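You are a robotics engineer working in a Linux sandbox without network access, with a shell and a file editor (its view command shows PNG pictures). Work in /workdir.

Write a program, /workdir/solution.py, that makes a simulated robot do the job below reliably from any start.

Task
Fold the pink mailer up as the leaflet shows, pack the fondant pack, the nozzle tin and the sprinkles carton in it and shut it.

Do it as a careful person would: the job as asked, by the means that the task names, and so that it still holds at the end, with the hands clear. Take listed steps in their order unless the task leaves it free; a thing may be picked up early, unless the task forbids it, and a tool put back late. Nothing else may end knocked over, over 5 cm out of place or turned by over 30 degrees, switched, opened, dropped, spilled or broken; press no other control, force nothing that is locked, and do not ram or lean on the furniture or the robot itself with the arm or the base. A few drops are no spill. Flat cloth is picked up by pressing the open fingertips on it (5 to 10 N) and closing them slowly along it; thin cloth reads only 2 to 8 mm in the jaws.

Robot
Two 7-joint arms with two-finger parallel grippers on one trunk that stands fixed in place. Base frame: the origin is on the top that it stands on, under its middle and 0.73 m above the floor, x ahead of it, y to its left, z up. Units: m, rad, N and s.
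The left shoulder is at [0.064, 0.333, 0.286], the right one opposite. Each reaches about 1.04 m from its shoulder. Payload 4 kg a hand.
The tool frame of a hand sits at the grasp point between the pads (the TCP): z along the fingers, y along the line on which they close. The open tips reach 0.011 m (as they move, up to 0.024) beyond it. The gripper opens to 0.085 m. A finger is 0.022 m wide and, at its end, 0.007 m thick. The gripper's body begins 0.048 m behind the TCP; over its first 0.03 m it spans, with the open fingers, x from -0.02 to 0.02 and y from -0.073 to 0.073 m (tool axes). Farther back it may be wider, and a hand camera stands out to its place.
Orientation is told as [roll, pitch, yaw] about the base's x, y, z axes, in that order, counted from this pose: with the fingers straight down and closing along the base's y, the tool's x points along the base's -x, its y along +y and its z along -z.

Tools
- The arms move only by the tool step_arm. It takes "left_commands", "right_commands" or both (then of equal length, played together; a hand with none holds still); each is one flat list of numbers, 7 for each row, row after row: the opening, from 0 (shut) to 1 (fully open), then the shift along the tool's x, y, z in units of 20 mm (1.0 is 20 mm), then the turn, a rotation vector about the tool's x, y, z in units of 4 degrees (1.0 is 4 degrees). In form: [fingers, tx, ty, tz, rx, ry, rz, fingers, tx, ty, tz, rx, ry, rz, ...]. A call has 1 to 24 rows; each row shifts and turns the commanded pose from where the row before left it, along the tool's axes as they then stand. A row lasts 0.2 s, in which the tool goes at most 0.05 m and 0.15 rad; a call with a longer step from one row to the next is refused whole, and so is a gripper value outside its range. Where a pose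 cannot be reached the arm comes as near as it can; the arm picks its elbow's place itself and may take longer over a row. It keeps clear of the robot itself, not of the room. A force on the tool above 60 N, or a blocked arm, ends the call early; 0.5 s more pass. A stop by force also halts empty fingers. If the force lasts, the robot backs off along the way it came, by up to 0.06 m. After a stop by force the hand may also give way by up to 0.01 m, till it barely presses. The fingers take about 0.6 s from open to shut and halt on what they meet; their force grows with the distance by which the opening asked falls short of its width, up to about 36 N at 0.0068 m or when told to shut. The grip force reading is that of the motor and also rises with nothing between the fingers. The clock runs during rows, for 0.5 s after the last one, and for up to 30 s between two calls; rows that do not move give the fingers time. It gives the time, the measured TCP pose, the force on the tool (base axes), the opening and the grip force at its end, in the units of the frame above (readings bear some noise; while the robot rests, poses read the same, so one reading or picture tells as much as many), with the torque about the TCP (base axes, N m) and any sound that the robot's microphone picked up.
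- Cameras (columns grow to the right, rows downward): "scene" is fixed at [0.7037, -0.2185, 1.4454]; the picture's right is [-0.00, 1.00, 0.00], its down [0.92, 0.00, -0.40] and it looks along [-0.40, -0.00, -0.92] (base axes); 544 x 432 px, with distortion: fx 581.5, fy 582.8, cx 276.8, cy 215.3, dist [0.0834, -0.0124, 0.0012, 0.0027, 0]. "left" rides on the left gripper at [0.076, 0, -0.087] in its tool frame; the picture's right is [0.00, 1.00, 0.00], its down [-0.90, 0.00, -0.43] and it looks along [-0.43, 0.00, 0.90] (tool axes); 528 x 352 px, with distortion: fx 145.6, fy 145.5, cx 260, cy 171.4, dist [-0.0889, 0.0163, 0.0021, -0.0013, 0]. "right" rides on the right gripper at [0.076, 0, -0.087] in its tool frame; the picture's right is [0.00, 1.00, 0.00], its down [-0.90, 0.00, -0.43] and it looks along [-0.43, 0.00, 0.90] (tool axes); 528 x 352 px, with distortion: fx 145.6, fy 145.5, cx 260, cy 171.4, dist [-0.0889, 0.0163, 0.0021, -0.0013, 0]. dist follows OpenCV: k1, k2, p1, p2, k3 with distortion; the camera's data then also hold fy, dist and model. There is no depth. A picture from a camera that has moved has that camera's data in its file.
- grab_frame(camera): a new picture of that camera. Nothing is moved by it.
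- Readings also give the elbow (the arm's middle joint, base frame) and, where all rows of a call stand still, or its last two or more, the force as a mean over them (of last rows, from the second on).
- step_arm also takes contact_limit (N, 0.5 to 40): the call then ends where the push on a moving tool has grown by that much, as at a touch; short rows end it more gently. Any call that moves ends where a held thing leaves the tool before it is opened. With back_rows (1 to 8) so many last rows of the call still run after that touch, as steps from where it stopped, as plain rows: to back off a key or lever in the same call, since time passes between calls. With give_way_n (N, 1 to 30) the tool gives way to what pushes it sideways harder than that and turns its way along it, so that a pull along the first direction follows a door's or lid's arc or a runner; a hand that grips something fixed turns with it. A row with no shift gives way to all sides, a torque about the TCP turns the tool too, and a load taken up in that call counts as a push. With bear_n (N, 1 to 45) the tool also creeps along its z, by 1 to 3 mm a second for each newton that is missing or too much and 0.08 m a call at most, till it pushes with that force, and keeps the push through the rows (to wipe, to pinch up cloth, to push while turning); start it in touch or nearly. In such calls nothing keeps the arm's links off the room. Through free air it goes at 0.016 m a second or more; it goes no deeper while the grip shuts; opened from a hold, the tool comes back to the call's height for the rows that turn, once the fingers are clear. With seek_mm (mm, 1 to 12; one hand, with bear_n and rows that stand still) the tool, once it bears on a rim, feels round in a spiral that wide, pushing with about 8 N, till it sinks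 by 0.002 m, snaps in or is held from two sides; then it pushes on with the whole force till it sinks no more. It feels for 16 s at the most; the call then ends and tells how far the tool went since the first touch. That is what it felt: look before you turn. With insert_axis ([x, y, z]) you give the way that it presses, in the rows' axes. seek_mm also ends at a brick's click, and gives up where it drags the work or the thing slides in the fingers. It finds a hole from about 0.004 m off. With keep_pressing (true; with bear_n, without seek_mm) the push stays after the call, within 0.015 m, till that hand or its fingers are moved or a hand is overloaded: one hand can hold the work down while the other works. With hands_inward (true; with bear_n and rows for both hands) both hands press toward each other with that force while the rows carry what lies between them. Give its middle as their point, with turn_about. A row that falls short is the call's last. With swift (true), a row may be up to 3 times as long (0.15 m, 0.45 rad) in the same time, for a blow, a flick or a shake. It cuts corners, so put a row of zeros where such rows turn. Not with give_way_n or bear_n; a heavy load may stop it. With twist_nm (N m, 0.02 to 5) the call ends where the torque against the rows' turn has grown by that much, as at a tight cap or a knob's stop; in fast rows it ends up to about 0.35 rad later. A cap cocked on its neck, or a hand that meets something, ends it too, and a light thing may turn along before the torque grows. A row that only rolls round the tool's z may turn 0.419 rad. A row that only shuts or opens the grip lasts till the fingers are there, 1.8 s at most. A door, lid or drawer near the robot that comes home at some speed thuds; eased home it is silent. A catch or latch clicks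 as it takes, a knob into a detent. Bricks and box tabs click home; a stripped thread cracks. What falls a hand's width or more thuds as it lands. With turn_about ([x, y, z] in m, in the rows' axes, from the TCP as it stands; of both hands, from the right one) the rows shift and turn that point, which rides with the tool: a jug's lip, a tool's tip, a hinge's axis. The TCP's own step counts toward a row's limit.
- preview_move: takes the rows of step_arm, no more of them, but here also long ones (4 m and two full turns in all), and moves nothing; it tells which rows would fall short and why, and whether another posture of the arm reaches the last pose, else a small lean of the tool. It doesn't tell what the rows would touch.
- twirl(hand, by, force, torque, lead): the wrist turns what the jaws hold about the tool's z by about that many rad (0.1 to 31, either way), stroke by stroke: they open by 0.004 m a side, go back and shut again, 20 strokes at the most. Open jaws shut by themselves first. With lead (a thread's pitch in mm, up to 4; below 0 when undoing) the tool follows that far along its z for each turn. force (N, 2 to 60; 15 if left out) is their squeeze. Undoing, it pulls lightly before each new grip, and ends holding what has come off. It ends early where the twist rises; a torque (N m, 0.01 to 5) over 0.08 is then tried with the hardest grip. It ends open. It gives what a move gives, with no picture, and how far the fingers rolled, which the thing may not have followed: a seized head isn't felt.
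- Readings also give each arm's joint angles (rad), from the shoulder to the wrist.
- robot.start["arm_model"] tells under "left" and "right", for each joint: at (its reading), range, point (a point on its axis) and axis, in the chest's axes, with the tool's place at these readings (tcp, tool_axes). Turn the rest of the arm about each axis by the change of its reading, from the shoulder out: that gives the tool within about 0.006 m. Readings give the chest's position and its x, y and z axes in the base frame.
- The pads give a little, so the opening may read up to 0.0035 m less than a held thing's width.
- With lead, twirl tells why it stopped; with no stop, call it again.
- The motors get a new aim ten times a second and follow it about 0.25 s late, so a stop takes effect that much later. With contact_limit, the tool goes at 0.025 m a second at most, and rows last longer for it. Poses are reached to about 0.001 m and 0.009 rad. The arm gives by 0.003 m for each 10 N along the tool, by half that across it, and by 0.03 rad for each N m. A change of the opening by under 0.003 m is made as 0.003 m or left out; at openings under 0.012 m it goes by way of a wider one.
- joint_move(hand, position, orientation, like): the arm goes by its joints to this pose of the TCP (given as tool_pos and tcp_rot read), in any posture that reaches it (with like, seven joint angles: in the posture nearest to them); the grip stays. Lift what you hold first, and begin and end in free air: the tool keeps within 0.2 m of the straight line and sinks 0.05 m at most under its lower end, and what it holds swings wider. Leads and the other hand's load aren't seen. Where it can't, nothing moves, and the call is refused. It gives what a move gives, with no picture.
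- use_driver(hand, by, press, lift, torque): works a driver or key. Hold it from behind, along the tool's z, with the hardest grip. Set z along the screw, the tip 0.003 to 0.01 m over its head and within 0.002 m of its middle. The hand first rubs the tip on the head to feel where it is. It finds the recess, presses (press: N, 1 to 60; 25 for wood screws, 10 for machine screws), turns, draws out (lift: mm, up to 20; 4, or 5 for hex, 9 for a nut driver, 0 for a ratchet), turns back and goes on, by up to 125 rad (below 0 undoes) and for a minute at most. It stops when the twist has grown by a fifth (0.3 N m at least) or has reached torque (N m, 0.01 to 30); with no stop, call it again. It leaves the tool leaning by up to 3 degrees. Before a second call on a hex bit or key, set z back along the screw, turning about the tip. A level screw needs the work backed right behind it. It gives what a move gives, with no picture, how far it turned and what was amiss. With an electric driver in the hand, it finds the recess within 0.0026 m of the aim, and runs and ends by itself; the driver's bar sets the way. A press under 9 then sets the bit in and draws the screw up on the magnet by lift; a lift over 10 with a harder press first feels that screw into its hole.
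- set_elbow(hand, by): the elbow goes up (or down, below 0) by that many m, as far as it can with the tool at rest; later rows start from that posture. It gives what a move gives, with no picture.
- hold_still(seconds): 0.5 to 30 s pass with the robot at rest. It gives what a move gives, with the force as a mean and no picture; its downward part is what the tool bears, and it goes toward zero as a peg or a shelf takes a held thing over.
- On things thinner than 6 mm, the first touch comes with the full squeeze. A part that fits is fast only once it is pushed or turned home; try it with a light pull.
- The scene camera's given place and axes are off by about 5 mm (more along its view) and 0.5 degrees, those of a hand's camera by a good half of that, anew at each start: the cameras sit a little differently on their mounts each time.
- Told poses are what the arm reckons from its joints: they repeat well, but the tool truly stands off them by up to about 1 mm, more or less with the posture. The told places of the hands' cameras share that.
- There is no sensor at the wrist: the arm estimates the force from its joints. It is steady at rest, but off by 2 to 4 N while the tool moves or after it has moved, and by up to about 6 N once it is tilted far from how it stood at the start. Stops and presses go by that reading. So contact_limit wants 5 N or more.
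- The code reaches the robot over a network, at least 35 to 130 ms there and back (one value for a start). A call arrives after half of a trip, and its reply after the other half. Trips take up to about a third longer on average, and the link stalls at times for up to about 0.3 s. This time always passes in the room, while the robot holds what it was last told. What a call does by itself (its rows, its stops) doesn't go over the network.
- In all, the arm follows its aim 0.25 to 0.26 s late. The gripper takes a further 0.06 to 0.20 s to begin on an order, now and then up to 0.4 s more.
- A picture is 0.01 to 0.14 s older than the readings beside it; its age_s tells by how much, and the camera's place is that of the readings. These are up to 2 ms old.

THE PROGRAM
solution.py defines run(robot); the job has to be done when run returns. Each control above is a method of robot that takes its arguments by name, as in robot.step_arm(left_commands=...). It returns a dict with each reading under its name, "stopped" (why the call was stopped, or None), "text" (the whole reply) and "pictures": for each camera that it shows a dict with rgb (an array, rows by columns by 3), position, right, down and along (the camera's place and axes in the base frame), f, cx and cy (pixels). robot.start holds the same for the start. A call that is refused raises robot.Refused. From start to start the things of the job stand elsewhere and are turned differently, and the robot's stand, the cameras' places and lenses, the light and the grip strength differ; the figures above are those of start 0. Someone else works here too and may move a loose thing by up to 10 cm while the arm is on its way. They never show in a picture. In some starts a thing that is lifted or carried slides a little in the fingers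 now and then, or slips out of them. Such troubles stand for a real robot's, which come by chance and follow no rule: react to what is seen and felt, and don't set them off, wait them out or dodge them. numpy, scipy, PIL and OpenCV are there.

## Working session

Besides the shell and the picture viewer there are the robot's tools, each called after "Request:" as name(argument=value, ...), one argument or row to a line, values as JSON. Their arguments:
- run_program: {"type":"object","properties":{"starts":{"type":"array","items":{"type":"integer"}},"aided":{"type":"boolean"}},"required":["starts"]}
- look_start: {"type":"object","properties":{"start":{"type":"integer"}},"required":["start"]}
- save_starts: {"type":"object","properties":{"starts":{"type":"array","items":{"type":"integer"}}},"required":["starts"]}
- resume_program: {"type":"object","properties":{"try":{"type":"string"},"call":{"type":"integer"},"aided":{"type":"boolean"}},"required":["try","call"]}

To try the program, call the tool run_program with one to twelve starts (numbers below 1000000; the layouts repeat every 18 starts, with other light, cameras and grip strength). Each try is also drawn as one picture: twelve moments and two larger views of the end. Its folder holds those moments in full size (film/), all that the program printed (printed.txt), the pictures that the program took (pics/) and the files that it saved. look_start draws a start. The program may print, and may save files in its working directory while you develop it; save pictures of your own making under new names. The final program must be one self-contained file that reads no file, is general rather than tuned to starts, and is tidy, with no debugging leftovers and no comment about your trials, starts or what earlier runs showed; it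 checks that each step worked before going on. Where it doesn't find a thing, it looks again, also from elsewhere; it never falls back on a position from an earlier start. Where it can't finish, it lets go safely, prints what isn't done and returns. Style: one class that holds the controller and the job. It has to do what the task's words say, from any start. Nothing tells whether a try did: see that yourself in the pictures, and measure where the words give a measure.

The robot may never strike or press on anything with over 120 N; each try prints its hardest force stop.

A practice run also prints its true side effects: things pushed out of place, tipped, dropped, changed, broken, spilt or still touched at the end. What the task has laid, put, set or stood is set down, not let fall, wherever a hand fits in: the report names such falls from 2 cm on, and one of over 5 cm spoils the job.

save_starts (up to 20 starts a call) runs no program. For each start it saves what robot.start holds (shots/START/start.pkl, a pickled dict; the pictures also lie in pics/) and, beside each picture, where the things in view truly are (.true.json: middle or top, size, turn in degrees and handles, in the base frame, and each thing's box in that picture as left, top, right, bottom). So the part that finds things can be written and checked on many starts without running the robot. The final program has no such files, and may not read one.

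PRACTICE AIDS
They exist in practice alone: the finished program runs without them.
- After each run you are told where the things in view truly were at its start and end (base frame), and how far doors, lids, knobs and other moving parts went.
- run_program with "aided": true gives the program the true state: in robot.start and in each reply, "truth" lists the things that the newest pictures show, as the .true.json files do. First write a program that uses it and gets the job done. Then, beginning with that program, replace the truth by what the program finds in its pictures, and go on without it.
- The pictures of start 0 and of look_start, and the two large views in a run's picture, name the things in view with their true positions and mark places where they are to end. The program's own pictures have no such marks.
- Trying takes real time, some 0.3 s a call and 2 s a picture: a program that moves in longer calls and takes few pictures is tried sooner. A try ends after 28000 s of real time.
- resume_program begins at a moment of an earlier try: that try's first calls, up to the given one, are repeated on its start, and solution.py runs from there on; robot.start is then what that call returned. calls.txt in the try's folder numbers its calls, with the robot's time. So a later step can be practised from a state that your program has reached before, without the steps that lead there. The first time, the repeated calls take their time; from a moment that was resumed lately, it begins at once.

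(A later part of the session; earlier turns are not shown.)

View /workdir/v/leaf.png

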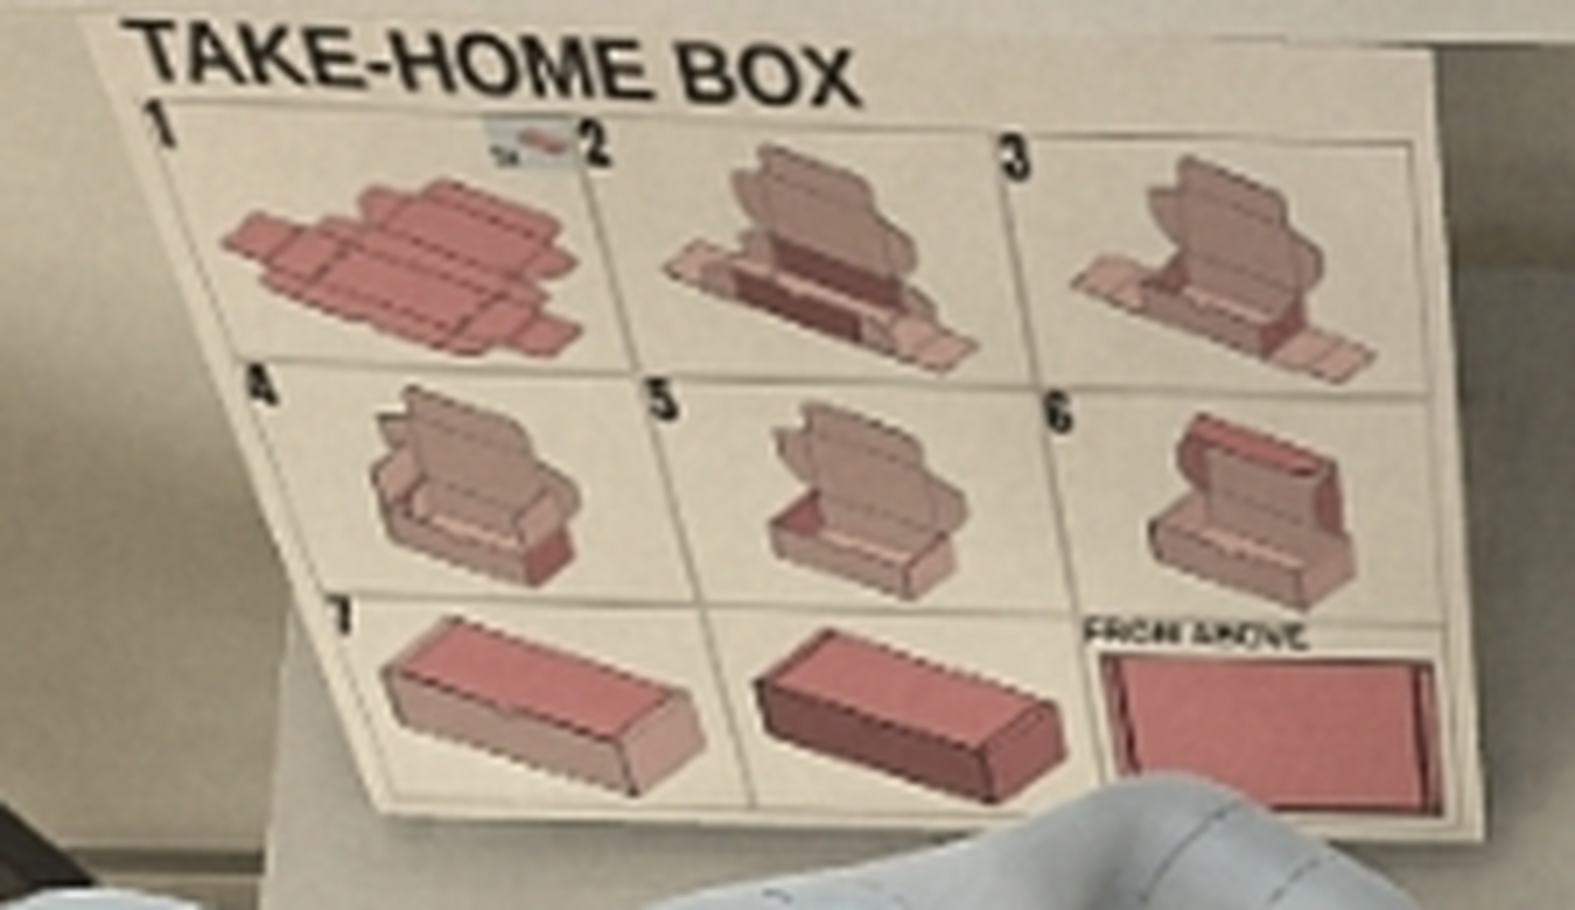

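View /workdir/v/blank.png

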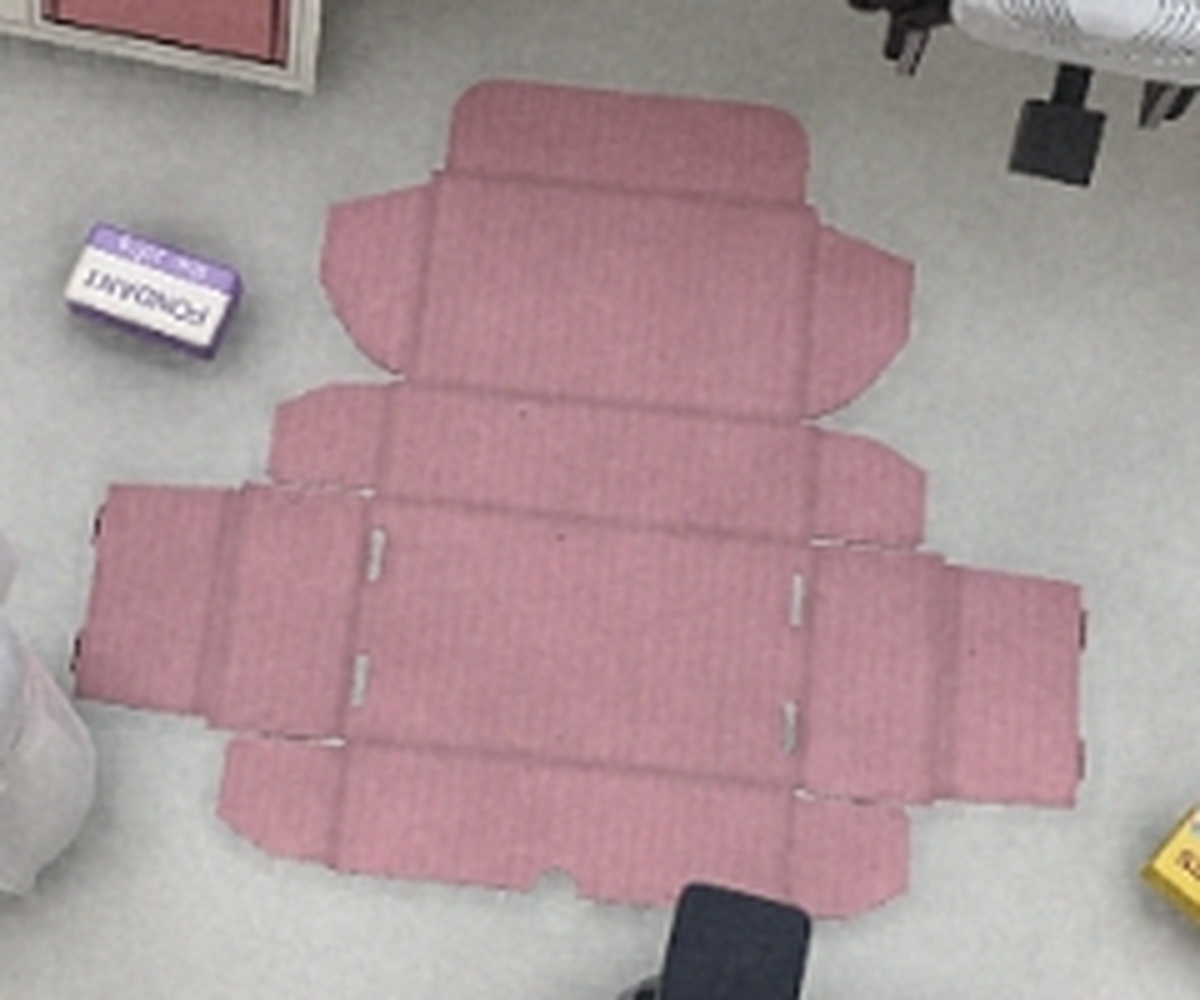

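```bash
cd /workdir; cat > geo.py <<'E'
import json,pickle,numpy as np,collections
D=collections.defaultdict(lambda: collections.defaultdict(list))
for i in range(18):
    T={}
    for c in ['scene','left','right']:
        for t in json.load(open(f'shots/{i}/pics/000_{c}.true.json'))['things']: T[t['name']]=t
    m=T['pink mailer']; c=np.array(m['centre']); 
    # refine yaw from pivots
    a=np.radians(m['yaw'])
    R=np.array([[np.cos(a),-np.sin(a),0],[np.sin(a),np.cos(a),0],[0,0,1]])
    c[2]=0
    for n,t in T.items():
        if n.startswith('pink'):
            for k in ['centre','pivot','top']:
                if k in t: D[n][k].append(R.T@(np.array(t[k])-c))
            if 'axis' in t: D[n]['axis'].append(R.T@np.array(t['axis'])/1000)
            if 'handles' in t: D[n]['handle'].append(R.T@(np.array(t['handles'][0])-c))
            if 'shut_open' in t: D[n]['so'].append(np.array(t['shut_open']+[t['now']])/1000)
for n in sorted(D):
    print(n,len(D[n].get('centre',[])),' '.join(f"{k}={np.round(np.mean(v,0)*1000,1)}" for k,v in D[n].items()))
print(set(T))
E
python3 geo.py; python3 -c "import numba" ; python3 -c "import mujoco"; python3 -c "import cv2,scipy,numpy;print(cv2.__version__,scipy.__version__,numpy.__version__)"; python3 -c "import matplotlib"; which gcc g++ cc
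```

```text
pink mailer 18 centre=[0. 0. 2.]
pink mailer back wall 8 centre=[ 0.1 85.5  2. ] pivot=[-0.2 56.3  2. ] axis=[ 1. -0.  0.] so=[90.  0.  0.]
pink mailer front wall 14 centre=[ -0.2 -85.2   2. ] pivot=[  0.  -56.5   2. ] axis=[-1.  0.  0.] so=[90.  0.  0.]
pink mailer inside 0 top=[0.1 4.  3. ]
pink mailer left back ear 5 centre=[-124.4   84.5    2. ] pivot=[-99.4  86.2   2. ] axis=[0. 1. 0.] handle=[-144.3   80.4    2. ] so=[90.  0.  0.]
pink mailer left front ear 14 centre=[-125.  -84.    2.] pivot=[-100.   -86.1    2. ] axis=[0. 1. 0.] handle=[-144.3  -80.1    2. ] so=[90.  0.  0.]
pink mailer left inner wall 11 centre=[-1.964e+02  1.000e-01  2.000e+00] pivot=[-1.682e+02  1.000e-01  2.000e+00] axis=[0. 1. 0.] handle=[-217.3    0.3    2. ] so=[90.  0.  0.]
pink mailer left lid wing 4 centre=[-113.  170.    2.] pivot=[-92. 168.   2.] axis=[0. 1. 0.] handle=[-133.  182.    2.] so=[90.  0.  0.]
pink mailer left outer wall 7 centre=[-132.4    0.3    2. ] pivot=[-1.03e+02  1.00e-01  2.00e+00] axis=[0. 1. 0.] so=[90.  0.  0.]
pink mailer left wall top 10 centre=[-164.6    0.3    2. ] pivot=[-161.3    0.2    2. ] axis=[0. 1. 0.] so=[90.  0.  0.]
pink mailer lid 4 centre=[ -0.2 169.6   2. ] pivot=[  0.2 114.3   2. ] axis=[ 1. -0.  0.] so=[90.  0.  0.]
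pink mailer right back ear 13 centre=[124.9  83.9   2. ] pivot=[100.1  86.    2. ] axis=[-0. -1.  0.] handle=[144.6  79.9   2. ] so=[90.  0.  0.]
pink mailer right front ear 15 centre=[124.7 -84.3   2. ] pivot=[ 99.9 -86.3   2. ] axis=[-0. -1.  0.] handle=[144.3 -80.4   2. ] so=[90.  0.  0.]
pink mailer right inner wall 14 centre=[196.6  -0.4   2. ] pivot=[168.1  -0.5   2. ] axis=[-0. -1.  0.] handle=[217.4  -0.6   2. ] so=[90.  0.  0.]
pink mailer right lid wing 6 centre=[113.4 170.3   2. ] pivot=[ 92.1 167.3   2. ] axis=[-0. -1.  0.] handle=[133.2 181.9   2. ] so=[90.  0.  0.]
pink mailer right outer wall 14 centre=[132.5  -0.3   2. ] pivot=[103.3  -0.3   2. ] axis=[-0. -1.  0.] so=[90.  0.  0.]
pink mailer right wall top 14 centre=[164.9  -0.4   2. ] pivot=[161.2  -0.4   2. ] axis=[-0. -1.  0.] so=[90.  0.  0.]
pink mailer tuck flap 4 centre=[  0.3 249.6   2. ] pivot=[1.00e-01 2.24e+02 2.00e+00] axis=[ 1. -0.  0.] handle=[2.000e-01 2.671e+02 2.000e+00] so=[90.  0.  0.]
{'pink mailer right front ear', 'pink mailer right back ear', 'pink mailer right inner wall', 'pink mailer right wall top', 'pink mailer left front ear', 'fondant pack', 'pink mailer inside', 'pink mailer left inner wall', 'pink mailer front wall', 'sprinkles carton', 'pink mailer', 'pink mailer right outer wall'}
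4.12.0 1.16.1 2.3.5Traceback (most recent call last):
  File "<string>", line 1, in <module>
    import numba
ModuleNotFoundError: No module named 'numba'
Traceback (most recent call last):
  File "<string>", line 1, in <module>
    import matplotlib
ModuleNotFoundError: No module named 'matplotlib'
which: no gcc in (/usr/local/sbin:/usr/local/bin:/usr/sbin:/usr/bin:/sbin:/bin)
which: no g++ in (/usr/local/sbin:/usr/local/bin:/usr/sbin:/usr/bin:/sbin:/bin)
which: no cc in (/usr/local/sbin:/usr/local/bin:/usr/sbin:/usr/bin:/sbin:/bin)
```

Request:
look_start(
  start=6,
)

```text
time: 0.0
left_tool_pos: [0.3509, 0.2968, 0.3414]
left_tcp_rot: [0.0, 0.001, 0.0]
left_ft_force: [0.0, 0.0, 0.0]
left_wrist_torque: [0.0, 0.0, 0.0]
left_opening: 0.085
left_gripper_force: 0.0
left_joint angles: [1.82, -0.456, 1.192, 1.813, 0.422, 1.515, 2.449]
left_elbow: [0.1139, 0.502, 0.6659]
right_tool_pos: [0.3749, -0.0296, 0.2568]
right_tcp_rot: [0.0, 0.0, 0.0]
right_ft_force: [0.0, 0.0, 0.0]
right_wrist_torque: [0.0, 0.0, 0.0]
right_opening: 0.085
right_gripper_force: 0.0
right_joint angles: [0.703, 0.351, -0.077, 1.597, 0.028, 1.197, 2.356]
right_elbow: [0.1729, -0.2409, 0.6811]
chest position: [0.0, 0.0002, 0.2858]
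chest axes: [[1.0, 0.0, 0.0], [0.0, 1.0, 0.0], [0.0, 0.0, 1.0]]
pictures: runs/002_start6/pics/000_scene.png, runs/002_start6/pics/000_right.png, runs/002_start6/pics/000_left.png
```

View /workdir/runs/002_start6/pics/000_scene.png

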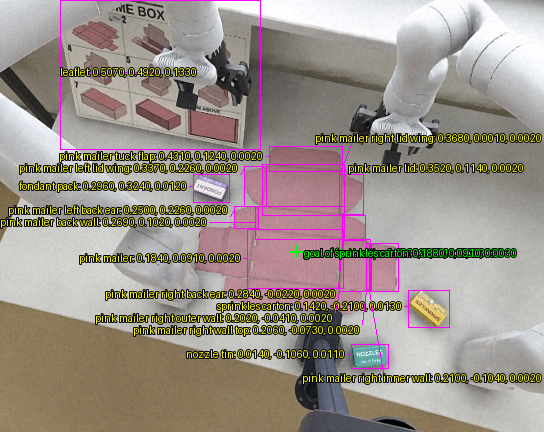

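```bash
mkdir -p /workdir/dev; cd /workdir; cat > dev/lib0.py <<'E'
import time, pickle
import numpy as np
from scipy.spatial.transform import Rotation as Rot
np.set_printoptions(precision=4, suppress=True, linewidth=200)
R0 = np.diag([-1., 1., -1.])
def rz(a): return Rot.from_euler('z', a).as_matrix()
def unit(v):
    v = np.asarray(v, float); return v / np.linalg.norm(v)
def frame(z, y):
    z = unit(z); y = np.asarray(y, float); y = unit(y - z * (y @ z))
    return np.column_stack([np.cross(y, z), y, z])
class Dev:
    def __init__(s, robot):
        s.r = robot; s.last = dict(robot.start); s.n = 0; s.T = {}
        s.cmd = {h: s.pose(h) for h in ('left', 'right')}
        s.grip = {h: min(1., s.last[h + '_opening'] / .085) for h in ('left', 'right')}
        s.take(robot.start)
    def take(s, rep):
        s.last.update(rep)
        tr = rep.get('truth')
        if tr:
            if isinstance(tr, dict): tr = tr.get('things', tr)
            s.fresh = set()
            for t in tr: s.T[t['name']] = t; s.fresh.add(t['name'])
        return rep
    def pose(s, h):
        return np.array(s.last[h + '_tool_pos'], float), Rot.from_euler('xyz', s.last[h + '_tcp_rot']).as_matrix() @ R0
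    def rows(s, h, a, b, n, g):
        out = []; p, R = a
        rv = Rot.from_matrix(R.T @ b[1]).as_rotvec() / n; d = (b[0] - p) / n
        for i in range(n):
            out.append([g, *(R.T @ d / .02), *(rv / np.radians(4))]); R = R @ Rot.from_rotvec(rv).as_matrix()
        return out
    def go(s, v=.04, w=.13, **kw):
        tg = {h: kw.pop(h) for h in ('left', 'right') if h in kw}
        n = 1
        for h, t in tg.items():
            n = max(n, int(np.ceil(max(np.linalg.norm(t[0] - s.cmd[h][0]) / v, Rot.from_matrix(s.cmd[h][1].T @ t[1]).magnitude() / w))))
        R = {}
        for h, t in tg.items():
            if len(t) > 2: s.grip[h] = t[2]
            R[h] = s.rows(h, s.cmd[h], (np.array(t[0], float), t[1]), n, s.grip[h])
        for i in range(0, n, 24):
            t0 = time.time()
            rep = s.take(s.r.step_arm(**{h + '_commands': [float(x) for r in R[h][i:i + 24] for x in r] for h in R}, **kw))
            if rep['stopped']: print('STOP', rep['stopped'])
        for h, t in tg.items():
            s.cmd[h] = (np.array(t[0], float), t[1])
        return rep
    def snap(s, cam):
        rep = s.take(s.r.grab_frame(camera=cam)); return rep['pictures'][cam]
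E
cat > dev/e1.py <<'E'
def run(robot):
    d = Dev(robot)
    print(type(robot.start['truth']), str(robot.start['truth'])[:300])
    t0 = time.time()
    rep = d.go(left=([.25, .15, .2], rz(0) @ R0), right=([.3, -.25, .2], R0, 0.))
    print(time.time() - t0, rep.keys(), rep['text'], list(rep['pictures']))
    t0 = time.time()
    rep = robot.grab_frame(camera='scene'); print(time.time() - t0, rep.keys(), rep['text'])
    print(robot.preview_move(left_commands=[1, 15, -7, 5, 0, 0, 0])['text'])
    print(robot.preview_move(left_commands=[1, 11, -7.5, 8, 0, 0, 0])['text'])
    rep = d.go(left=([.3, .05, .16], frame([0, -.6, -1], [1, 0, 0])), right=([.3, -.15, .08], R0, 0.))
    print(rep['text'])
    d.snap('left'); d.snap('right'); d.snap('scene')
    rep = d.go(right=([.3, -.15, .08], rz(1.57) @ R0, 1.))
    print(rep['text'])
    d.snap('left'); d.snap('right'); d.snap('scene')
    rep = d.go(right=([.3, -.3, .2], R0, 1.), left=([.25, .05, .12], frame([-1, 0, -.8], [0, -1, 0])))
    print(rep['text'])
    d.snap('left'); d.snap('scene')
E
cat dev/lib0.py dev/e1.py > solution.py
```

```text
(no output)
```

Request:
run_program(
  starts=[8],
  aided=true,
)

```text
start 8: the program ran to its end; ended at 13 s after 15 calls; force stops 0; side effects: none; picture: runs/003_start8/film.png
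truly, at the start (base frame, m): pink mailer middle [0.166, -0.06, 0.002], turned 81.0 degrees; fondant pack middle [0.187, -0.383, 0.012], turned 0.0 degrees; pink mailer inside top [0.162, -0.059, 0.003], turned 81.0 degrees; nozzle tin middle [0.157, 0.322, 0.011], turned 93.0 degrees; sprinkles carton middle [0.091, 0.226, 0.013], turned 119.0 degrees; pink mailer right front ear middle [0.269, 0.049, 0.002], turned to -0.0 degrees (shut 90.0, open 0.0); pink mailer left front ear middle [0.228, -0.197, 0.002], turned to -0.0 degrees (shut 90.0, open 0.0); pink mailer right inner wall middle [0.198, 0.134, 0.002], turned to 0.0 degrees (shut 90.0, open 0.0); pink mailer right wall top middle [0.193, 0.103, 0.002], turned to 0.0 degrees (shut 90.0, open 0.0); pink mailer front wall middle [0.25, -0.074, 0.002], turned to 0.0 degrees (shut 90.0, open 0.0); pink mailer right outer wall middle [0.188, 0.071, 0.002], turned to -0.0 degrees (shut 90.0, open 0.0); pink mailer left outer wall middle [0.144, -0.191, 0.002], turned to -0.0 degrees (shut 90.0, open 0.0); pink mailer left wall top middle [0.139, -0.222, 0.002], turned to 0.0 degrees (shut 90.0, open 0.0); pink mailer left inner wall middle [0.134, -0.254, 0.002], turned to 0.0 degrees (shut 90.0, open 0.0); pink mailer right back ear middle [0.103, 0.077, 0.002], turned to 0.0 degrees (shut 90.0, open 0.0)
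truly, at the end (base frame, m): pink mailer middle [0.166, -0.06, 0.002], turned 81.0 degrees; fondant pack middle [0.187, -0.383, 0.012], turned 0.0 degrees; pink mailer inside top [0.162, -0.059, 0.003], turned 81.0 degrees; nozzle tin middle [0.157, 0.322, 0.011], turned 93.0 degrees; sprinkles carton middle [0.091, 0.226, 0.013], turned 119.0 degrees; pink mailer left front ear middle [0.228, -0.197, 0.002], turned to -0.0 degrees (shut 90.0, open 0.0); pink mailer right front ear middle [0.269, 0.049, 0.002], turned to -0.0 degrees (shut 90.0, open 0.0); pink mailer right outer wall middle [0.188, 0.071, 0.002], turned to -0.0 degrees (shut 90.0, open 0.0); pink mailer right wall top middle [0.193, 0.103, 0.002], turned to 0.0 degrees (shut 90.0, open 0.0); pink mailer front wall middle [0.25, -0.074, 0.002], turned to 0.0 degrees (shut 90.0, open 0.0); pink mailer right inner wall middle [0.198, 0.134, 0.002], turned to 0.0 degrees (shut 90.0, open 0.0); pink mailer left outer wall middle [0.144, -0.191, 0.002], turned to -0.0 degrees (shut 90.0, open 0.0); pink mailer left wall top middle [0.139, -0.222, 0.002], turned to 0.0 degrees (shut 90.0, open 0.0); pink mailer left inner wall middle [0.134, -0.254, 0.002], turned to 0.0 degrees (shut 90.0, open 0.0); pink mailer right back ear middle [0.103, 0.077, 0.002], turned to 0.0 degrees (shut 90.0, open 0.0); pink mailer back wall middle [0.081, -0.046, 0.002], turned to -0.0 degrees (shut 90.0, open 0.0)
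truly, parts that move: pink mailer right front ear turns from 90 (shut) to 0 (open) degrees: -0 at the start, -0 to -0 on the way, -0 at the end; pink mailer left front ear turns from 90 (shut) to 0 (open) degrees: -0 at the start, -0 to -0 on the way, -0 at the end; pink mailer right inner wall turns from 90 (shut) to 0 (open) degrees: 0 at the start, 0 to 0 on the way, 0 at the end; pink mailer right wall top turns from 90 (shut) to 0 (open) degrees: 0 at the start, 0 to 0 on the way, 0 at the end; pink mailer front wall turns from 90 (shut) to 0 (open) degrees: 0 at the start, 0 to 0 on the way, 0 at the end; pink mailer right outer wall turns from 90 (shut) to 0 (open) degrees: -0 at the start, -0 to -0 on the way, -0 at the end; pink mailer left outer wall turns from 90 (shut) to 0 (open) degrees: -0 at the start, -0 to -0 on the way, -0 at the end; pink mailer left wall top turns from 90 (shut) to 0 (open) degrees: 0 at the start, 0 to 0 on the way, 0 at the end
: [0.28, 0.25, 0.14]
left_opening: 0.0853
left_gripper_force: 0.1
left_joint angles: [-0.492, 0.801, -1.485, 2.307, 1.03, 0.494, 3.063]
left_elbow: [0.3169, 0.4812, 0.5829]
right_tool_pos: [0.2994, -0.1503, 0.0809]
right_tcp_rot: [-0.004, 0.002, 0.0]
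right_ft_force: [0.8, -1.4, -0.3]
right_wrist_torque: [0.27, -0.09, -0.1]
right_opening: 0.0
right_gripper_force: 21.2
right_joint angles: [0.044, 0.546, -0.805, 2.271, 0.724, 0.602, 1.74]
right_elbow: [0.275, -0.3279, 0.6481]
left joints allow a turn about the tool's z of: [0.349, -6.283]
right joints allow a turn about the tool's z of: [6.283, -1.92]
chest position: [-0.0001, 0.0001, 0.2859]
chest axes: [[1.0, 0.0, 0.0], [0.0, 1.0, 0.0], [0.0, 0.0, 1.0]]
time: 9.8
left_tool_pos: [0.2999, 0.0502, 0.1602]
left_tcp_rot: [-0.002, -0.539, -1.569]
left_ft_force: [0.1, -1.5, 1.2]
left_wrist_torque: [0.39, 0.18, 0.19]
left_opening: 0.0853
left_gripper_force: 0.0
left_joint angles: [-0.494, 0.798, -1.482, 2.313, 1.033, 0.489, 3.061]
left_elbow: [0.3159, 0.48, 0.5841]
right_tool_pos: [0.3002, -0.1501, 0.0808]
right_tcp_rot: [0.003, -0.002, 1.571]
right_ft_force: [-2.0, -1.1, 0.0]
right_wrist_torque: [0.16, -0.21, -0.18]
right_opening: 0.0847
right_gripper_force: 0.1
right_joint angles: [-0.178, 0.787, -1.218, 2.265, 1.038, 0.874, 2.971]
right_elbow: [0.3471, -0.392, 0.5872]
right joints allow a turn about the tool's z of: [6.283, -0.349]
chest position: [-0.0001, 0.0001, 0.2859]
chest axes: [[1.0, 0.0, 0.0], [0.0, 1.0, 0.0], [0.0, 0.0, 1.0]]
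time: 12.9
left_tool_pos: [0.2833, 0.0499, 0.149]
left_tcp_rot: [-0.073, -0.641, -1.986]
left_ft_force: [0.8, -1.3, 0.9]
left_wrist_torque: [0.4, 0.32, -0.03]
left_opening: 0.0853
left_gripper_force: 0.1
left_joint angles: [0.065, 2.007, -2.655, 2.15, 1.349, 2.051, 3.06]
left_elbow: [0.443, 0.3229, 0.111]
left hand out of reach, approached as far as the arm can: row 5 (row 5: joint 6, 7 at its end (1 is at the shoulder); short by 0.004 m and 0.122 rad)
right_tool_pos: [0.2998, -0.2081, 0.127]
right_tcp_rot: [0.0, -0.002, 0.971]
right_ft_force: [0.8, -1.0, -1.6]
right_wrist_torque: [0.25, 0.27, -0.2]
right_opening: 0.0847
right_gripper_force: 0.1
right_joint angles: [-0.494, 0.625, -1.363, 2.297, 0.829, 0.89, 2.688]
right_elbow: [0.267, -0.4541, 0.631]
left joints allow a turn about the tool's z of: [0.0, -6.283]
right joints allow a turn about the tool's z of: [6.283, -1.047]
chest position: [-0.0001, 0.0001, 0.2859]
chest axes: [[1.0, 0.0, 0.0], [0.0, 1.0, 0.0], [0.0, 0.0, 1.0]]
```

```bash
cd /workdir; ls -R runs/003_start8 | head -70; head -50 runs/003_start8/printed.txt | cut -c1-900; cat runs/003_start8/calls.txt | cut -c1-200
```

```text
runs/003_start8:
calls.txt
film
film.png
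pics
printed.txt
solution.py

runs/003_start8/film:
00_0s.png
01_0s.png
02_2s.png
03_2s.png
04_7s.png
05_7s.png
06_10s.png
07_10s.png
08_13s.png
09_13s.png
10_13s.png
11_13s.png

runs/003_start8/pics:
000_left.json
000_left.png
000_right.json
000_right.png
000_scene.json
000_scene.png
002_scene.json
002_scene.png
006_left.json
006_left.png
007_right.json
007_right.png
008_scene.json
008_scene.png
010_left.json
010_left.png
011_right.json
011_right.png
012_scene.json
012_scene.png
014_left.json
014_left.png
015_scene.json
015_scene.png
<class 'list'> [{'name': 'pink mailer', 'centre': [0.166, -0.06, 0.002], 'size': [0.206, 0.113, 0.003], 'yaw': 81.0, 'tilt': 0, 'foot_top_z': [0.0, 0.003]}, {'name': 'fondant pack', 'centre': [0.187, -0.383, 0.012], 'size': [0.075, 0.042, 0.024], 'yaw': 0.0, 'tilt': 0, 'foot_top_z': [0.0, 0.024]}, {'name': 'pink m
5.093471527099609 dict_keys(['stopped', 'text', 'time', 'left_tool_pos', 'left_tcp_rot', 'left_ft_force', 'left_wrist_torque', 'left_opening', 'left_gripper_force', 'left_joint angles', 'left_elbow', 'right_tool_pos', 'right_tcp_rot', 'right_ft_force', 'right_wrist_torque', 'right_opening', 'right_gripper_force', 'right_joint angles', 'right_elbow', "left joints allow a turn about the tool's z of", "right joints allow a turn about the tool's z of", 'chest position', 'chest axes', 'truth', 'pictures']) time: 2.0
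left_tool_pos: [0.2498, 0.1506, 0.2003]
left_tcp_rot: [0.002, -0.002, -0.002]
left_ft_force: [1.4, -1.8, 0.4]
left_wrist_torque: [0.3, 0.35, 0.02]
left_opening: 0.0853
left_gripper_force: 0.1
left_joint angles: [0.145, 0.066, -0.635, 2.192, 0.052, 0.895, 2.334]
left_elbow: [0.0849, 0.3328, 0.7062]
right_tool_pos: [0.2997, -0.2502, 0.1998]
right_tcp_rot: [-0.004, 0.0, -0.001]
right_ft_force: [0.4, -1.0, 0.5]
right_wrist_torque: [0.35, 0.0, -0.1]
right_opening: 0.0
right_gripper_force: 21.3
right_joint angles: [-0.922, 0.199, -1.382, 2.203, 0.251, 0.918, 2.529]
right_elbow: [0.0981, -0.3979, 0.6991]
left joints allow a turn about the tool's z of: [0.698, -5.411]
right joints allow a turn about the tool's z of: [5.76, -1.92]
chest position: [-0.0002, 0.0001, 0.2859]
chest axes: [[1.0, 0.0, 0.0], [0.0, 1.0, 0.0], [0.0, 0.0, 1.0]] []
1.2888731956481934 dict_keys(['stopped', 'text', 'taken', 'truth', 'pictures']) taken
left hand would fall short: row 1 (row 1: the arm would meet the robot's body; short by 0.107 m and 0.0 rad; no clear posture reaches the last pose from here; it does with the tool turned by [-0.367, -0.367, 0.0] rad about the base axes)
left hand would fall short: row 1 (row 1: the arm would meet the robot's body; short by 0.067 m and 0.0 rad; no clear posture reaches the last pose from here)
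time: 6.1
left_tool_pos: [0.3007, 0.0499, 0.1609]
left_tcp_rot: [-0.002, -0.539, -1.569]
left_ft_force: [0.6, -1.5, 0.7]
left_wrist_torque: [0.28, 0.25, 0.14]
left_opening: 0.0853
left_gripper_force: 0.1
left_joint angles: [-0.492, 0.801, -1.485, 2.307, 1.03, 0.494, 3.063]
left_elbow: [0.3169, 0.4812, 0.5829]
right_tool_pos: [0.2994, -0.1503, 0.0809]
right_tcp_rot: [-0.004, 0.002, 0.0]
right_ft_force: [0.8, -1.4, -0.3]
right_wrist_torque: [0.27, -0.09, -0.1]
right_opening: 0.0
right_gripper_force: 21.2
right_joint angles: [0.044, 0.546, -0.805, 2.271, 0.724, 0.602, 1.74]
right_elbow: [0.275, -0.3279, 0.6481]
left joints allow a turn about the tool's z of: [0.349, -6.283]
right joints allow a turn about the tool's z of: [6.283, -1.92]
chest position: [-0.0001, 0.0001, 0.2859]
chest axes: [[1.0, 0.0, 0.0], [0.0, 1.0, 0.0], [0.0, 0.0, 1.0]]
time: 9.8
left_tool_pos: [0.2999, 0.0502, 0.1602]
left_tcp_rot: [-0.002, -0.539, -1.569]
left_ft_force: [0.1, -1.5, 1.2]
1 2.0 s step_arm
2 2.1 s grab_frame
3 2.3 s preview_move
4 2.4 s preview_move
5 6.1 s step_arm
6 6.3 s grab_frame
7 6.4 s grab_frame
8 6.6 s grab_frame
9 9.8 s step_arm
10 10.0 s grab_frame
11 10.1 s grab_frame
12 10.3 s grab_frame
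13 12.9 s step_arm
14 13.1 s grab_frame
15 13.2 s grab_frame
```

View /workdir/runs/003_start8/film.png

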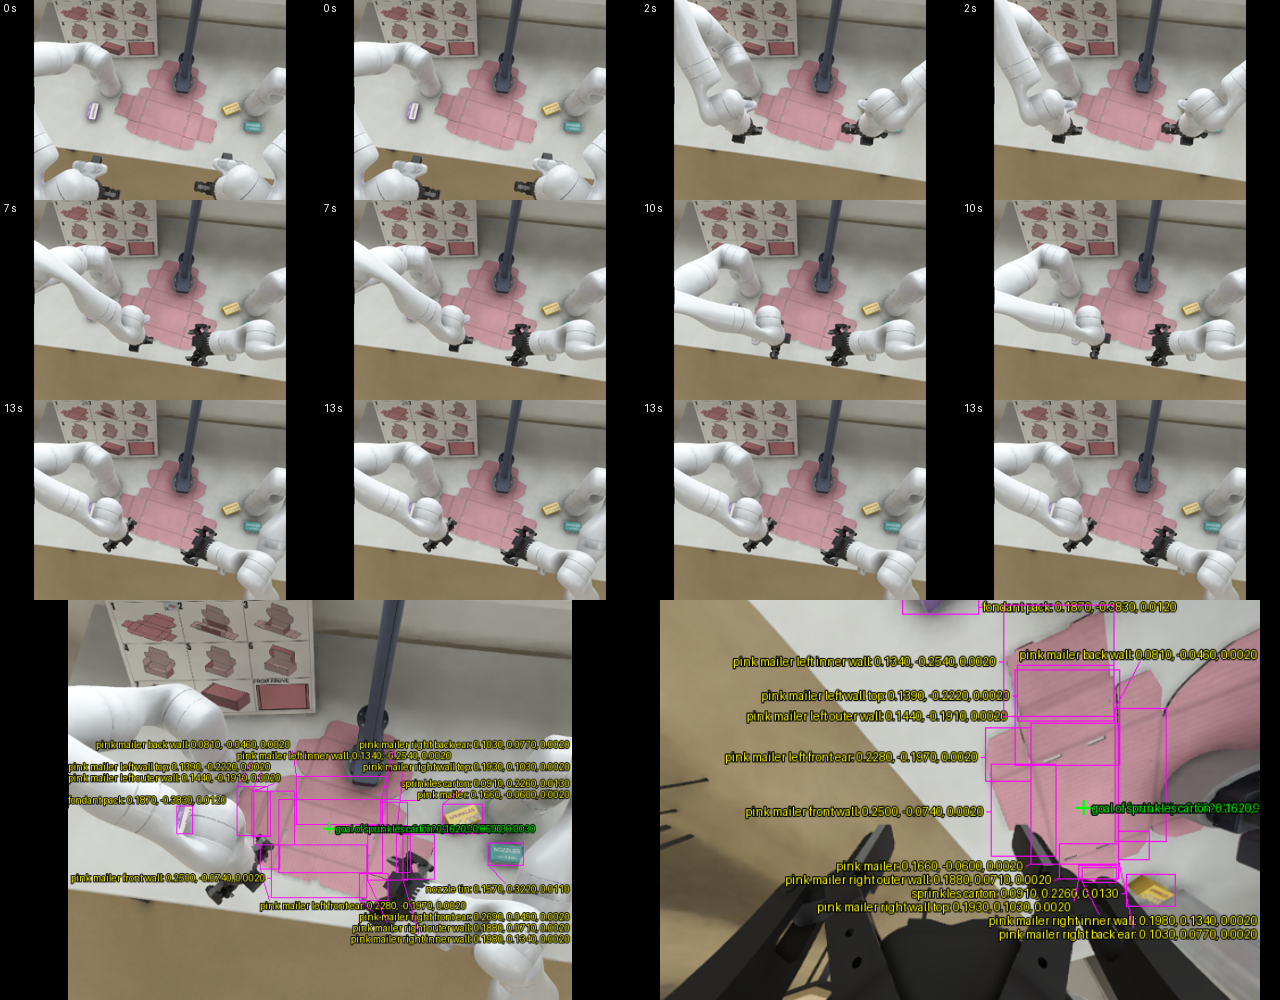

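```bash
cd /workdir; cat > dev/mont.py <<'E'
import sys
from PIL import Image, ImageDraw
# usage: mont.py out cols scale files...
out,cols,sc=sys.argv[1],int(sys.argv[2]),float(sys.argv[3]); fs=sys.argv[4:]
ims=[Image.open(f).convert('RGB') for f in fs]
w=int(max(i.width for i in ims)*sc); h=int(max(i.height for i in ims)*sc)
W=Image.new('RGB',(w*cols,h*((len(ims)+cols-1)//cols)))
for j,i in enumerate(ims):
    i=i.resize((int(i.width*sc),int(i.height*sc)),Image.LANCZOS); ImageDraw.Draw(i).text((3,3),fs[j].split('/')[-1],fill=(255,255,0))
    W.paste(i,((j%cols)*w,(j//cols)*h))
W.save(out)
E
P=runs/003_start8/pics; python3 dev/mont.py v/m.png 2 1.6 $P/006_left.png $P/007_right.png $P/010_left.png $P/011_right.png $P/014_left.png $P/012_scene.png
```

```text
(no output)
```

View /workdir/v/m.png

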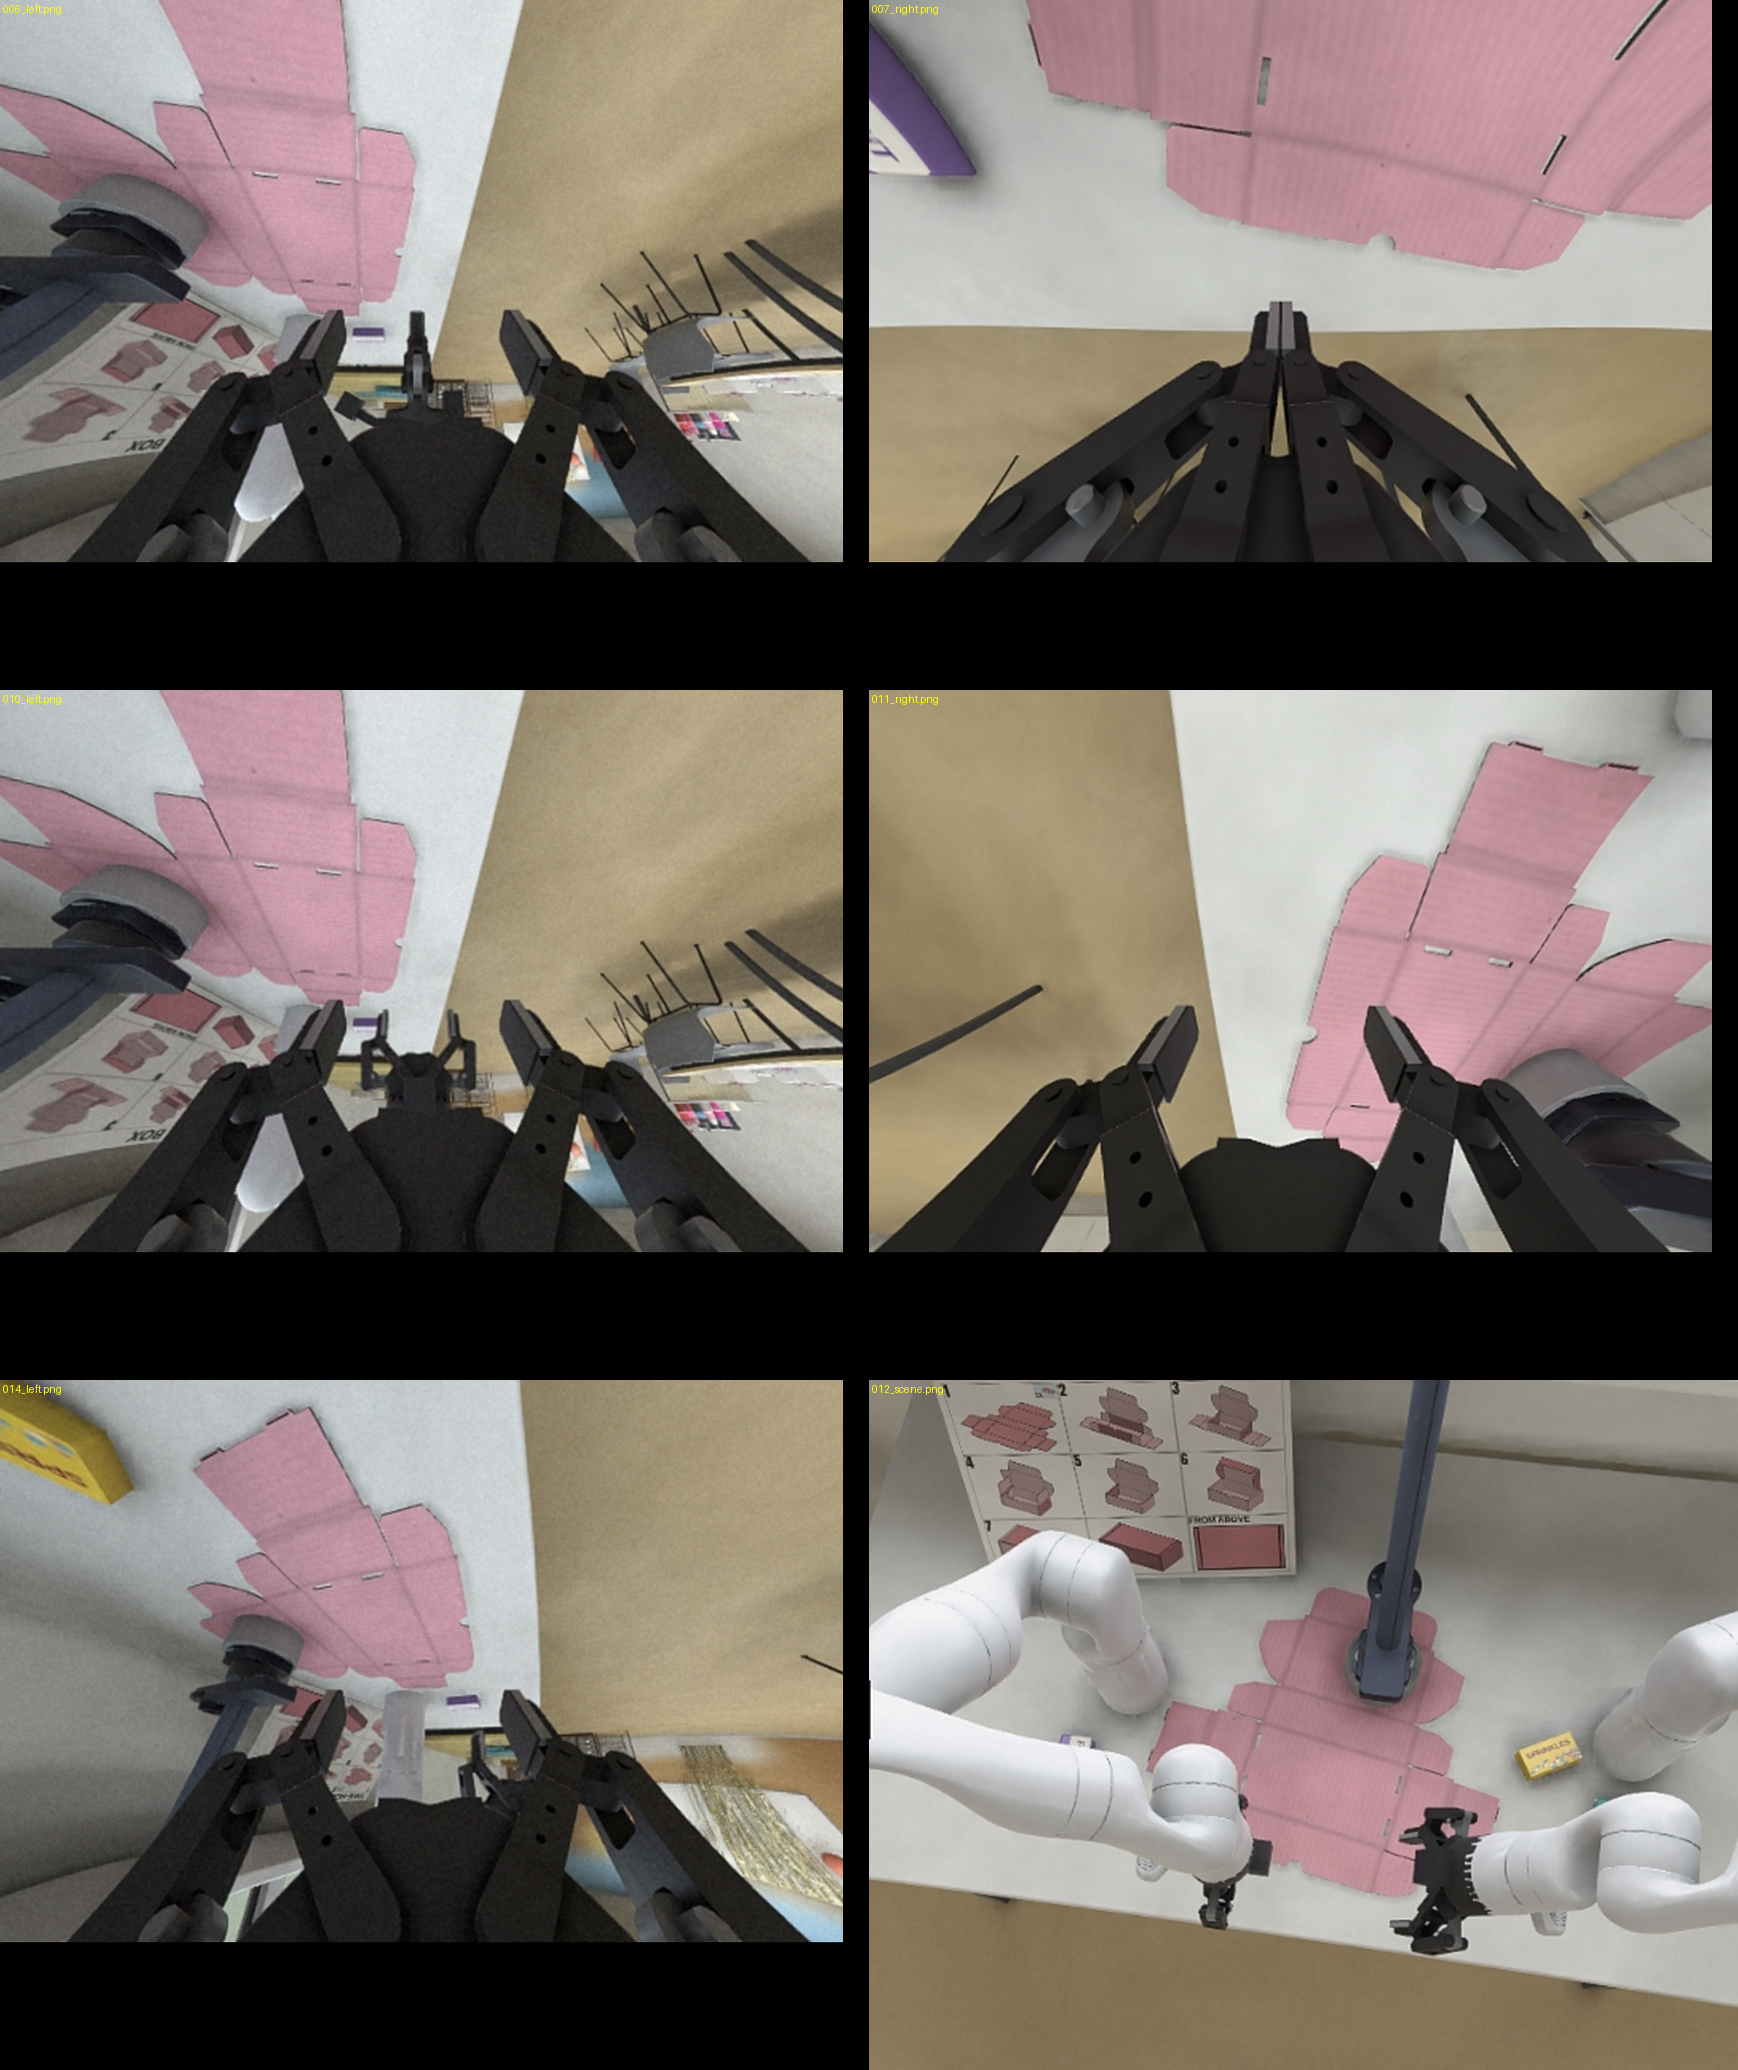

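```bash
cd /workdir; cat >> dev/lib0.py <<'E'
    def sync(s, h): s.cmd[h] = s.pose(h)
    def box(s):
        m = s.T['pink mailer']; c = np.array(m['centre']); c[2] = 0
        return c, rz(np.radians(m['yaw']))
    def st(s, tag=''):
        print(tag, 't', s.last['time'], *[f"{h[0]} {s.last[h+'_tool_pos']} F{s.last[h+'_ft_force']} o{s.last[h+'_opening']}" for h in ('left', 'right')])
    def ang(s, tag='', cam='scene'):
        s.snap(cam); m = s.T['pink mailer']
        print('  >>', tag, m['centre'], m['yaw'], m.get('tilt'), {n[12:]: s.T[n]['now'] for n in s.fresh if 'now' in s.T[n] and abs(s.T[n]['now']) > .4})
    def path(s, h, poses, g=None, **kw):
        rows = []; a = s.cmd[h]
        if g is not None: s.grip[h] = g
        for b in poses:
            rows += s.rows(h, a, b, 1, s.grip[h]); a = b
        for i in range(0, len(rows), 24):
            rep = s.take(s.r.step_arm(**{h + '_commands': [float(x) for r in rows[i:i + 24] for x in r]}, **kw))
            if rep['stopped']: print('STOP', rep['stopped'])
        s.cmd[h] = a
        return rep
def extra(rep):
    return [l for l in rep['text'].split('\n') if not l.startswith(('left_', 'right_', 'chest', 'time', 'left joints', 'right joints'))]
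E
cat > dev/e2.py <<'E'
def run(robot):
    d = Dev(robot)
    c, B = d.box()
    d.go(left=([.18, -.03, .1], R0, 0.), right=([.35, -.35, .2], R0, 0.))
    d.go(left=([.18, -.03, .04], R0, 0.)); d.st('above')
    rep = d.go(left=([.18, -.03, .02], R0, 0.), contact_limit=6, v=.004); d.st('touch'); print(extra(rep))
    rep = d.take(robot.step_arm(left_commands=[0, 0, 0, 0, 0, 0, 0] * 3, bear_n=8)); d.st('bear'); print(extra(rep))
    rep = d.take(robot.step_arm(left_commands=[0, -.5, 0, 0, 0, 0, 0] * 10, bear_n=8)); d.st('drag'); print(extra(rep))
    d.ang('dragged +.1')
    rep = d.take(robot.step_arm(left_commands=[0, .5, 0, 0, 0, 0, 0] * 10, bear_n=8)); d.st('drag'); print(extra(rep))
    d.ang('dragged back')
    rep = d.take(robot.step_arm(left_commands=[0, -.5, 0, 0, 0, 0, 0] * 4, bear_n=8)); d.st('drag'); print(extra(rep))
    rep = d.take(robot.step_arm(left_commands=[0, 0, 0, -2, 0, 0, 0] * 2)); d.st('up 80'); print(extra(rep))
    d.sync('left')
    d.ang('fw')
    c, B = d.box()
    W = lambda u, v, z: c + B @ np.array([u, v, z])
    Rh = frame(B @ [.15, .0, -1], B @ [1, 0, 0])
    Rh = frame(B @ [0, 0, -1], B @ [1, 0, 0])
    Rl = frame(B @ [-.2, 0, -1], B @ [1, 0, 0])
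    d.go(left=(W(.12, -.125, .1), Rl), right=(W(-.07, 0.02, .08), Rh))
    rep = d.go(right=(W(-.07, 0.02, .035), Rh)); print(extra(rep))
    rep = d.take(robot.step_arm(right_commands=[0, 0, 0, 0, 0, 0, 0] * 6, bear_n=12, keep_pressing=True)); d.st('hold'); print(extra(rep))
    tip = lambda p, R: (p - R[:, 2] * .024, R)
    rep = d.go(left=tip(W(.07, -.132, .01), Rl)); print(extra(rep))
    rep = d.go(left=tip(W(.07, -.132, -.005), Rl), contact_limit=5, v=.003); d.st('table'); print(extra(rep))
    d.sync('left'); z0 = (d.pose('left')[0] + Rl[:, 2] * .024)[2]; print('z0', z0)
    z0 += .001
    rep = d.go(left=tip(W(.07, -.132, z0), Rl)); d.st('rest')
    rep = d.go(left=tip(W(.07, -.119, z0), Rl), contact_limit=5, v=.002); d.st('edge'); print(extra(rep))
    d.sync('left'); q = B.T @ (d.pose('left')[0] + Rl[:, 2] * .024 - c); print('edge', q)
    d.ang('edge', 'left')
    L = .0575
    def arc(a): return tip(W(.07, q[1] + L * (1 - np.cos(a)) + .0005, z0 + max(0, L * np.sin(a) - .0)), Rl)
    for a0, a1 in ((0, 20), (20, 45)):
        rep = d.path('left', [arc(np.radians(a)) for a in np.linspace(a0, a1, 7)[1:]]); d.st(f'arc {a1}'); print(extra(rep))
        d.ang(f'arc {a1}', 'left')
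    d.ang('scene')
E
cat dev/lib0.py dev/e2.py > solution.py
```

```text
(no output)
```

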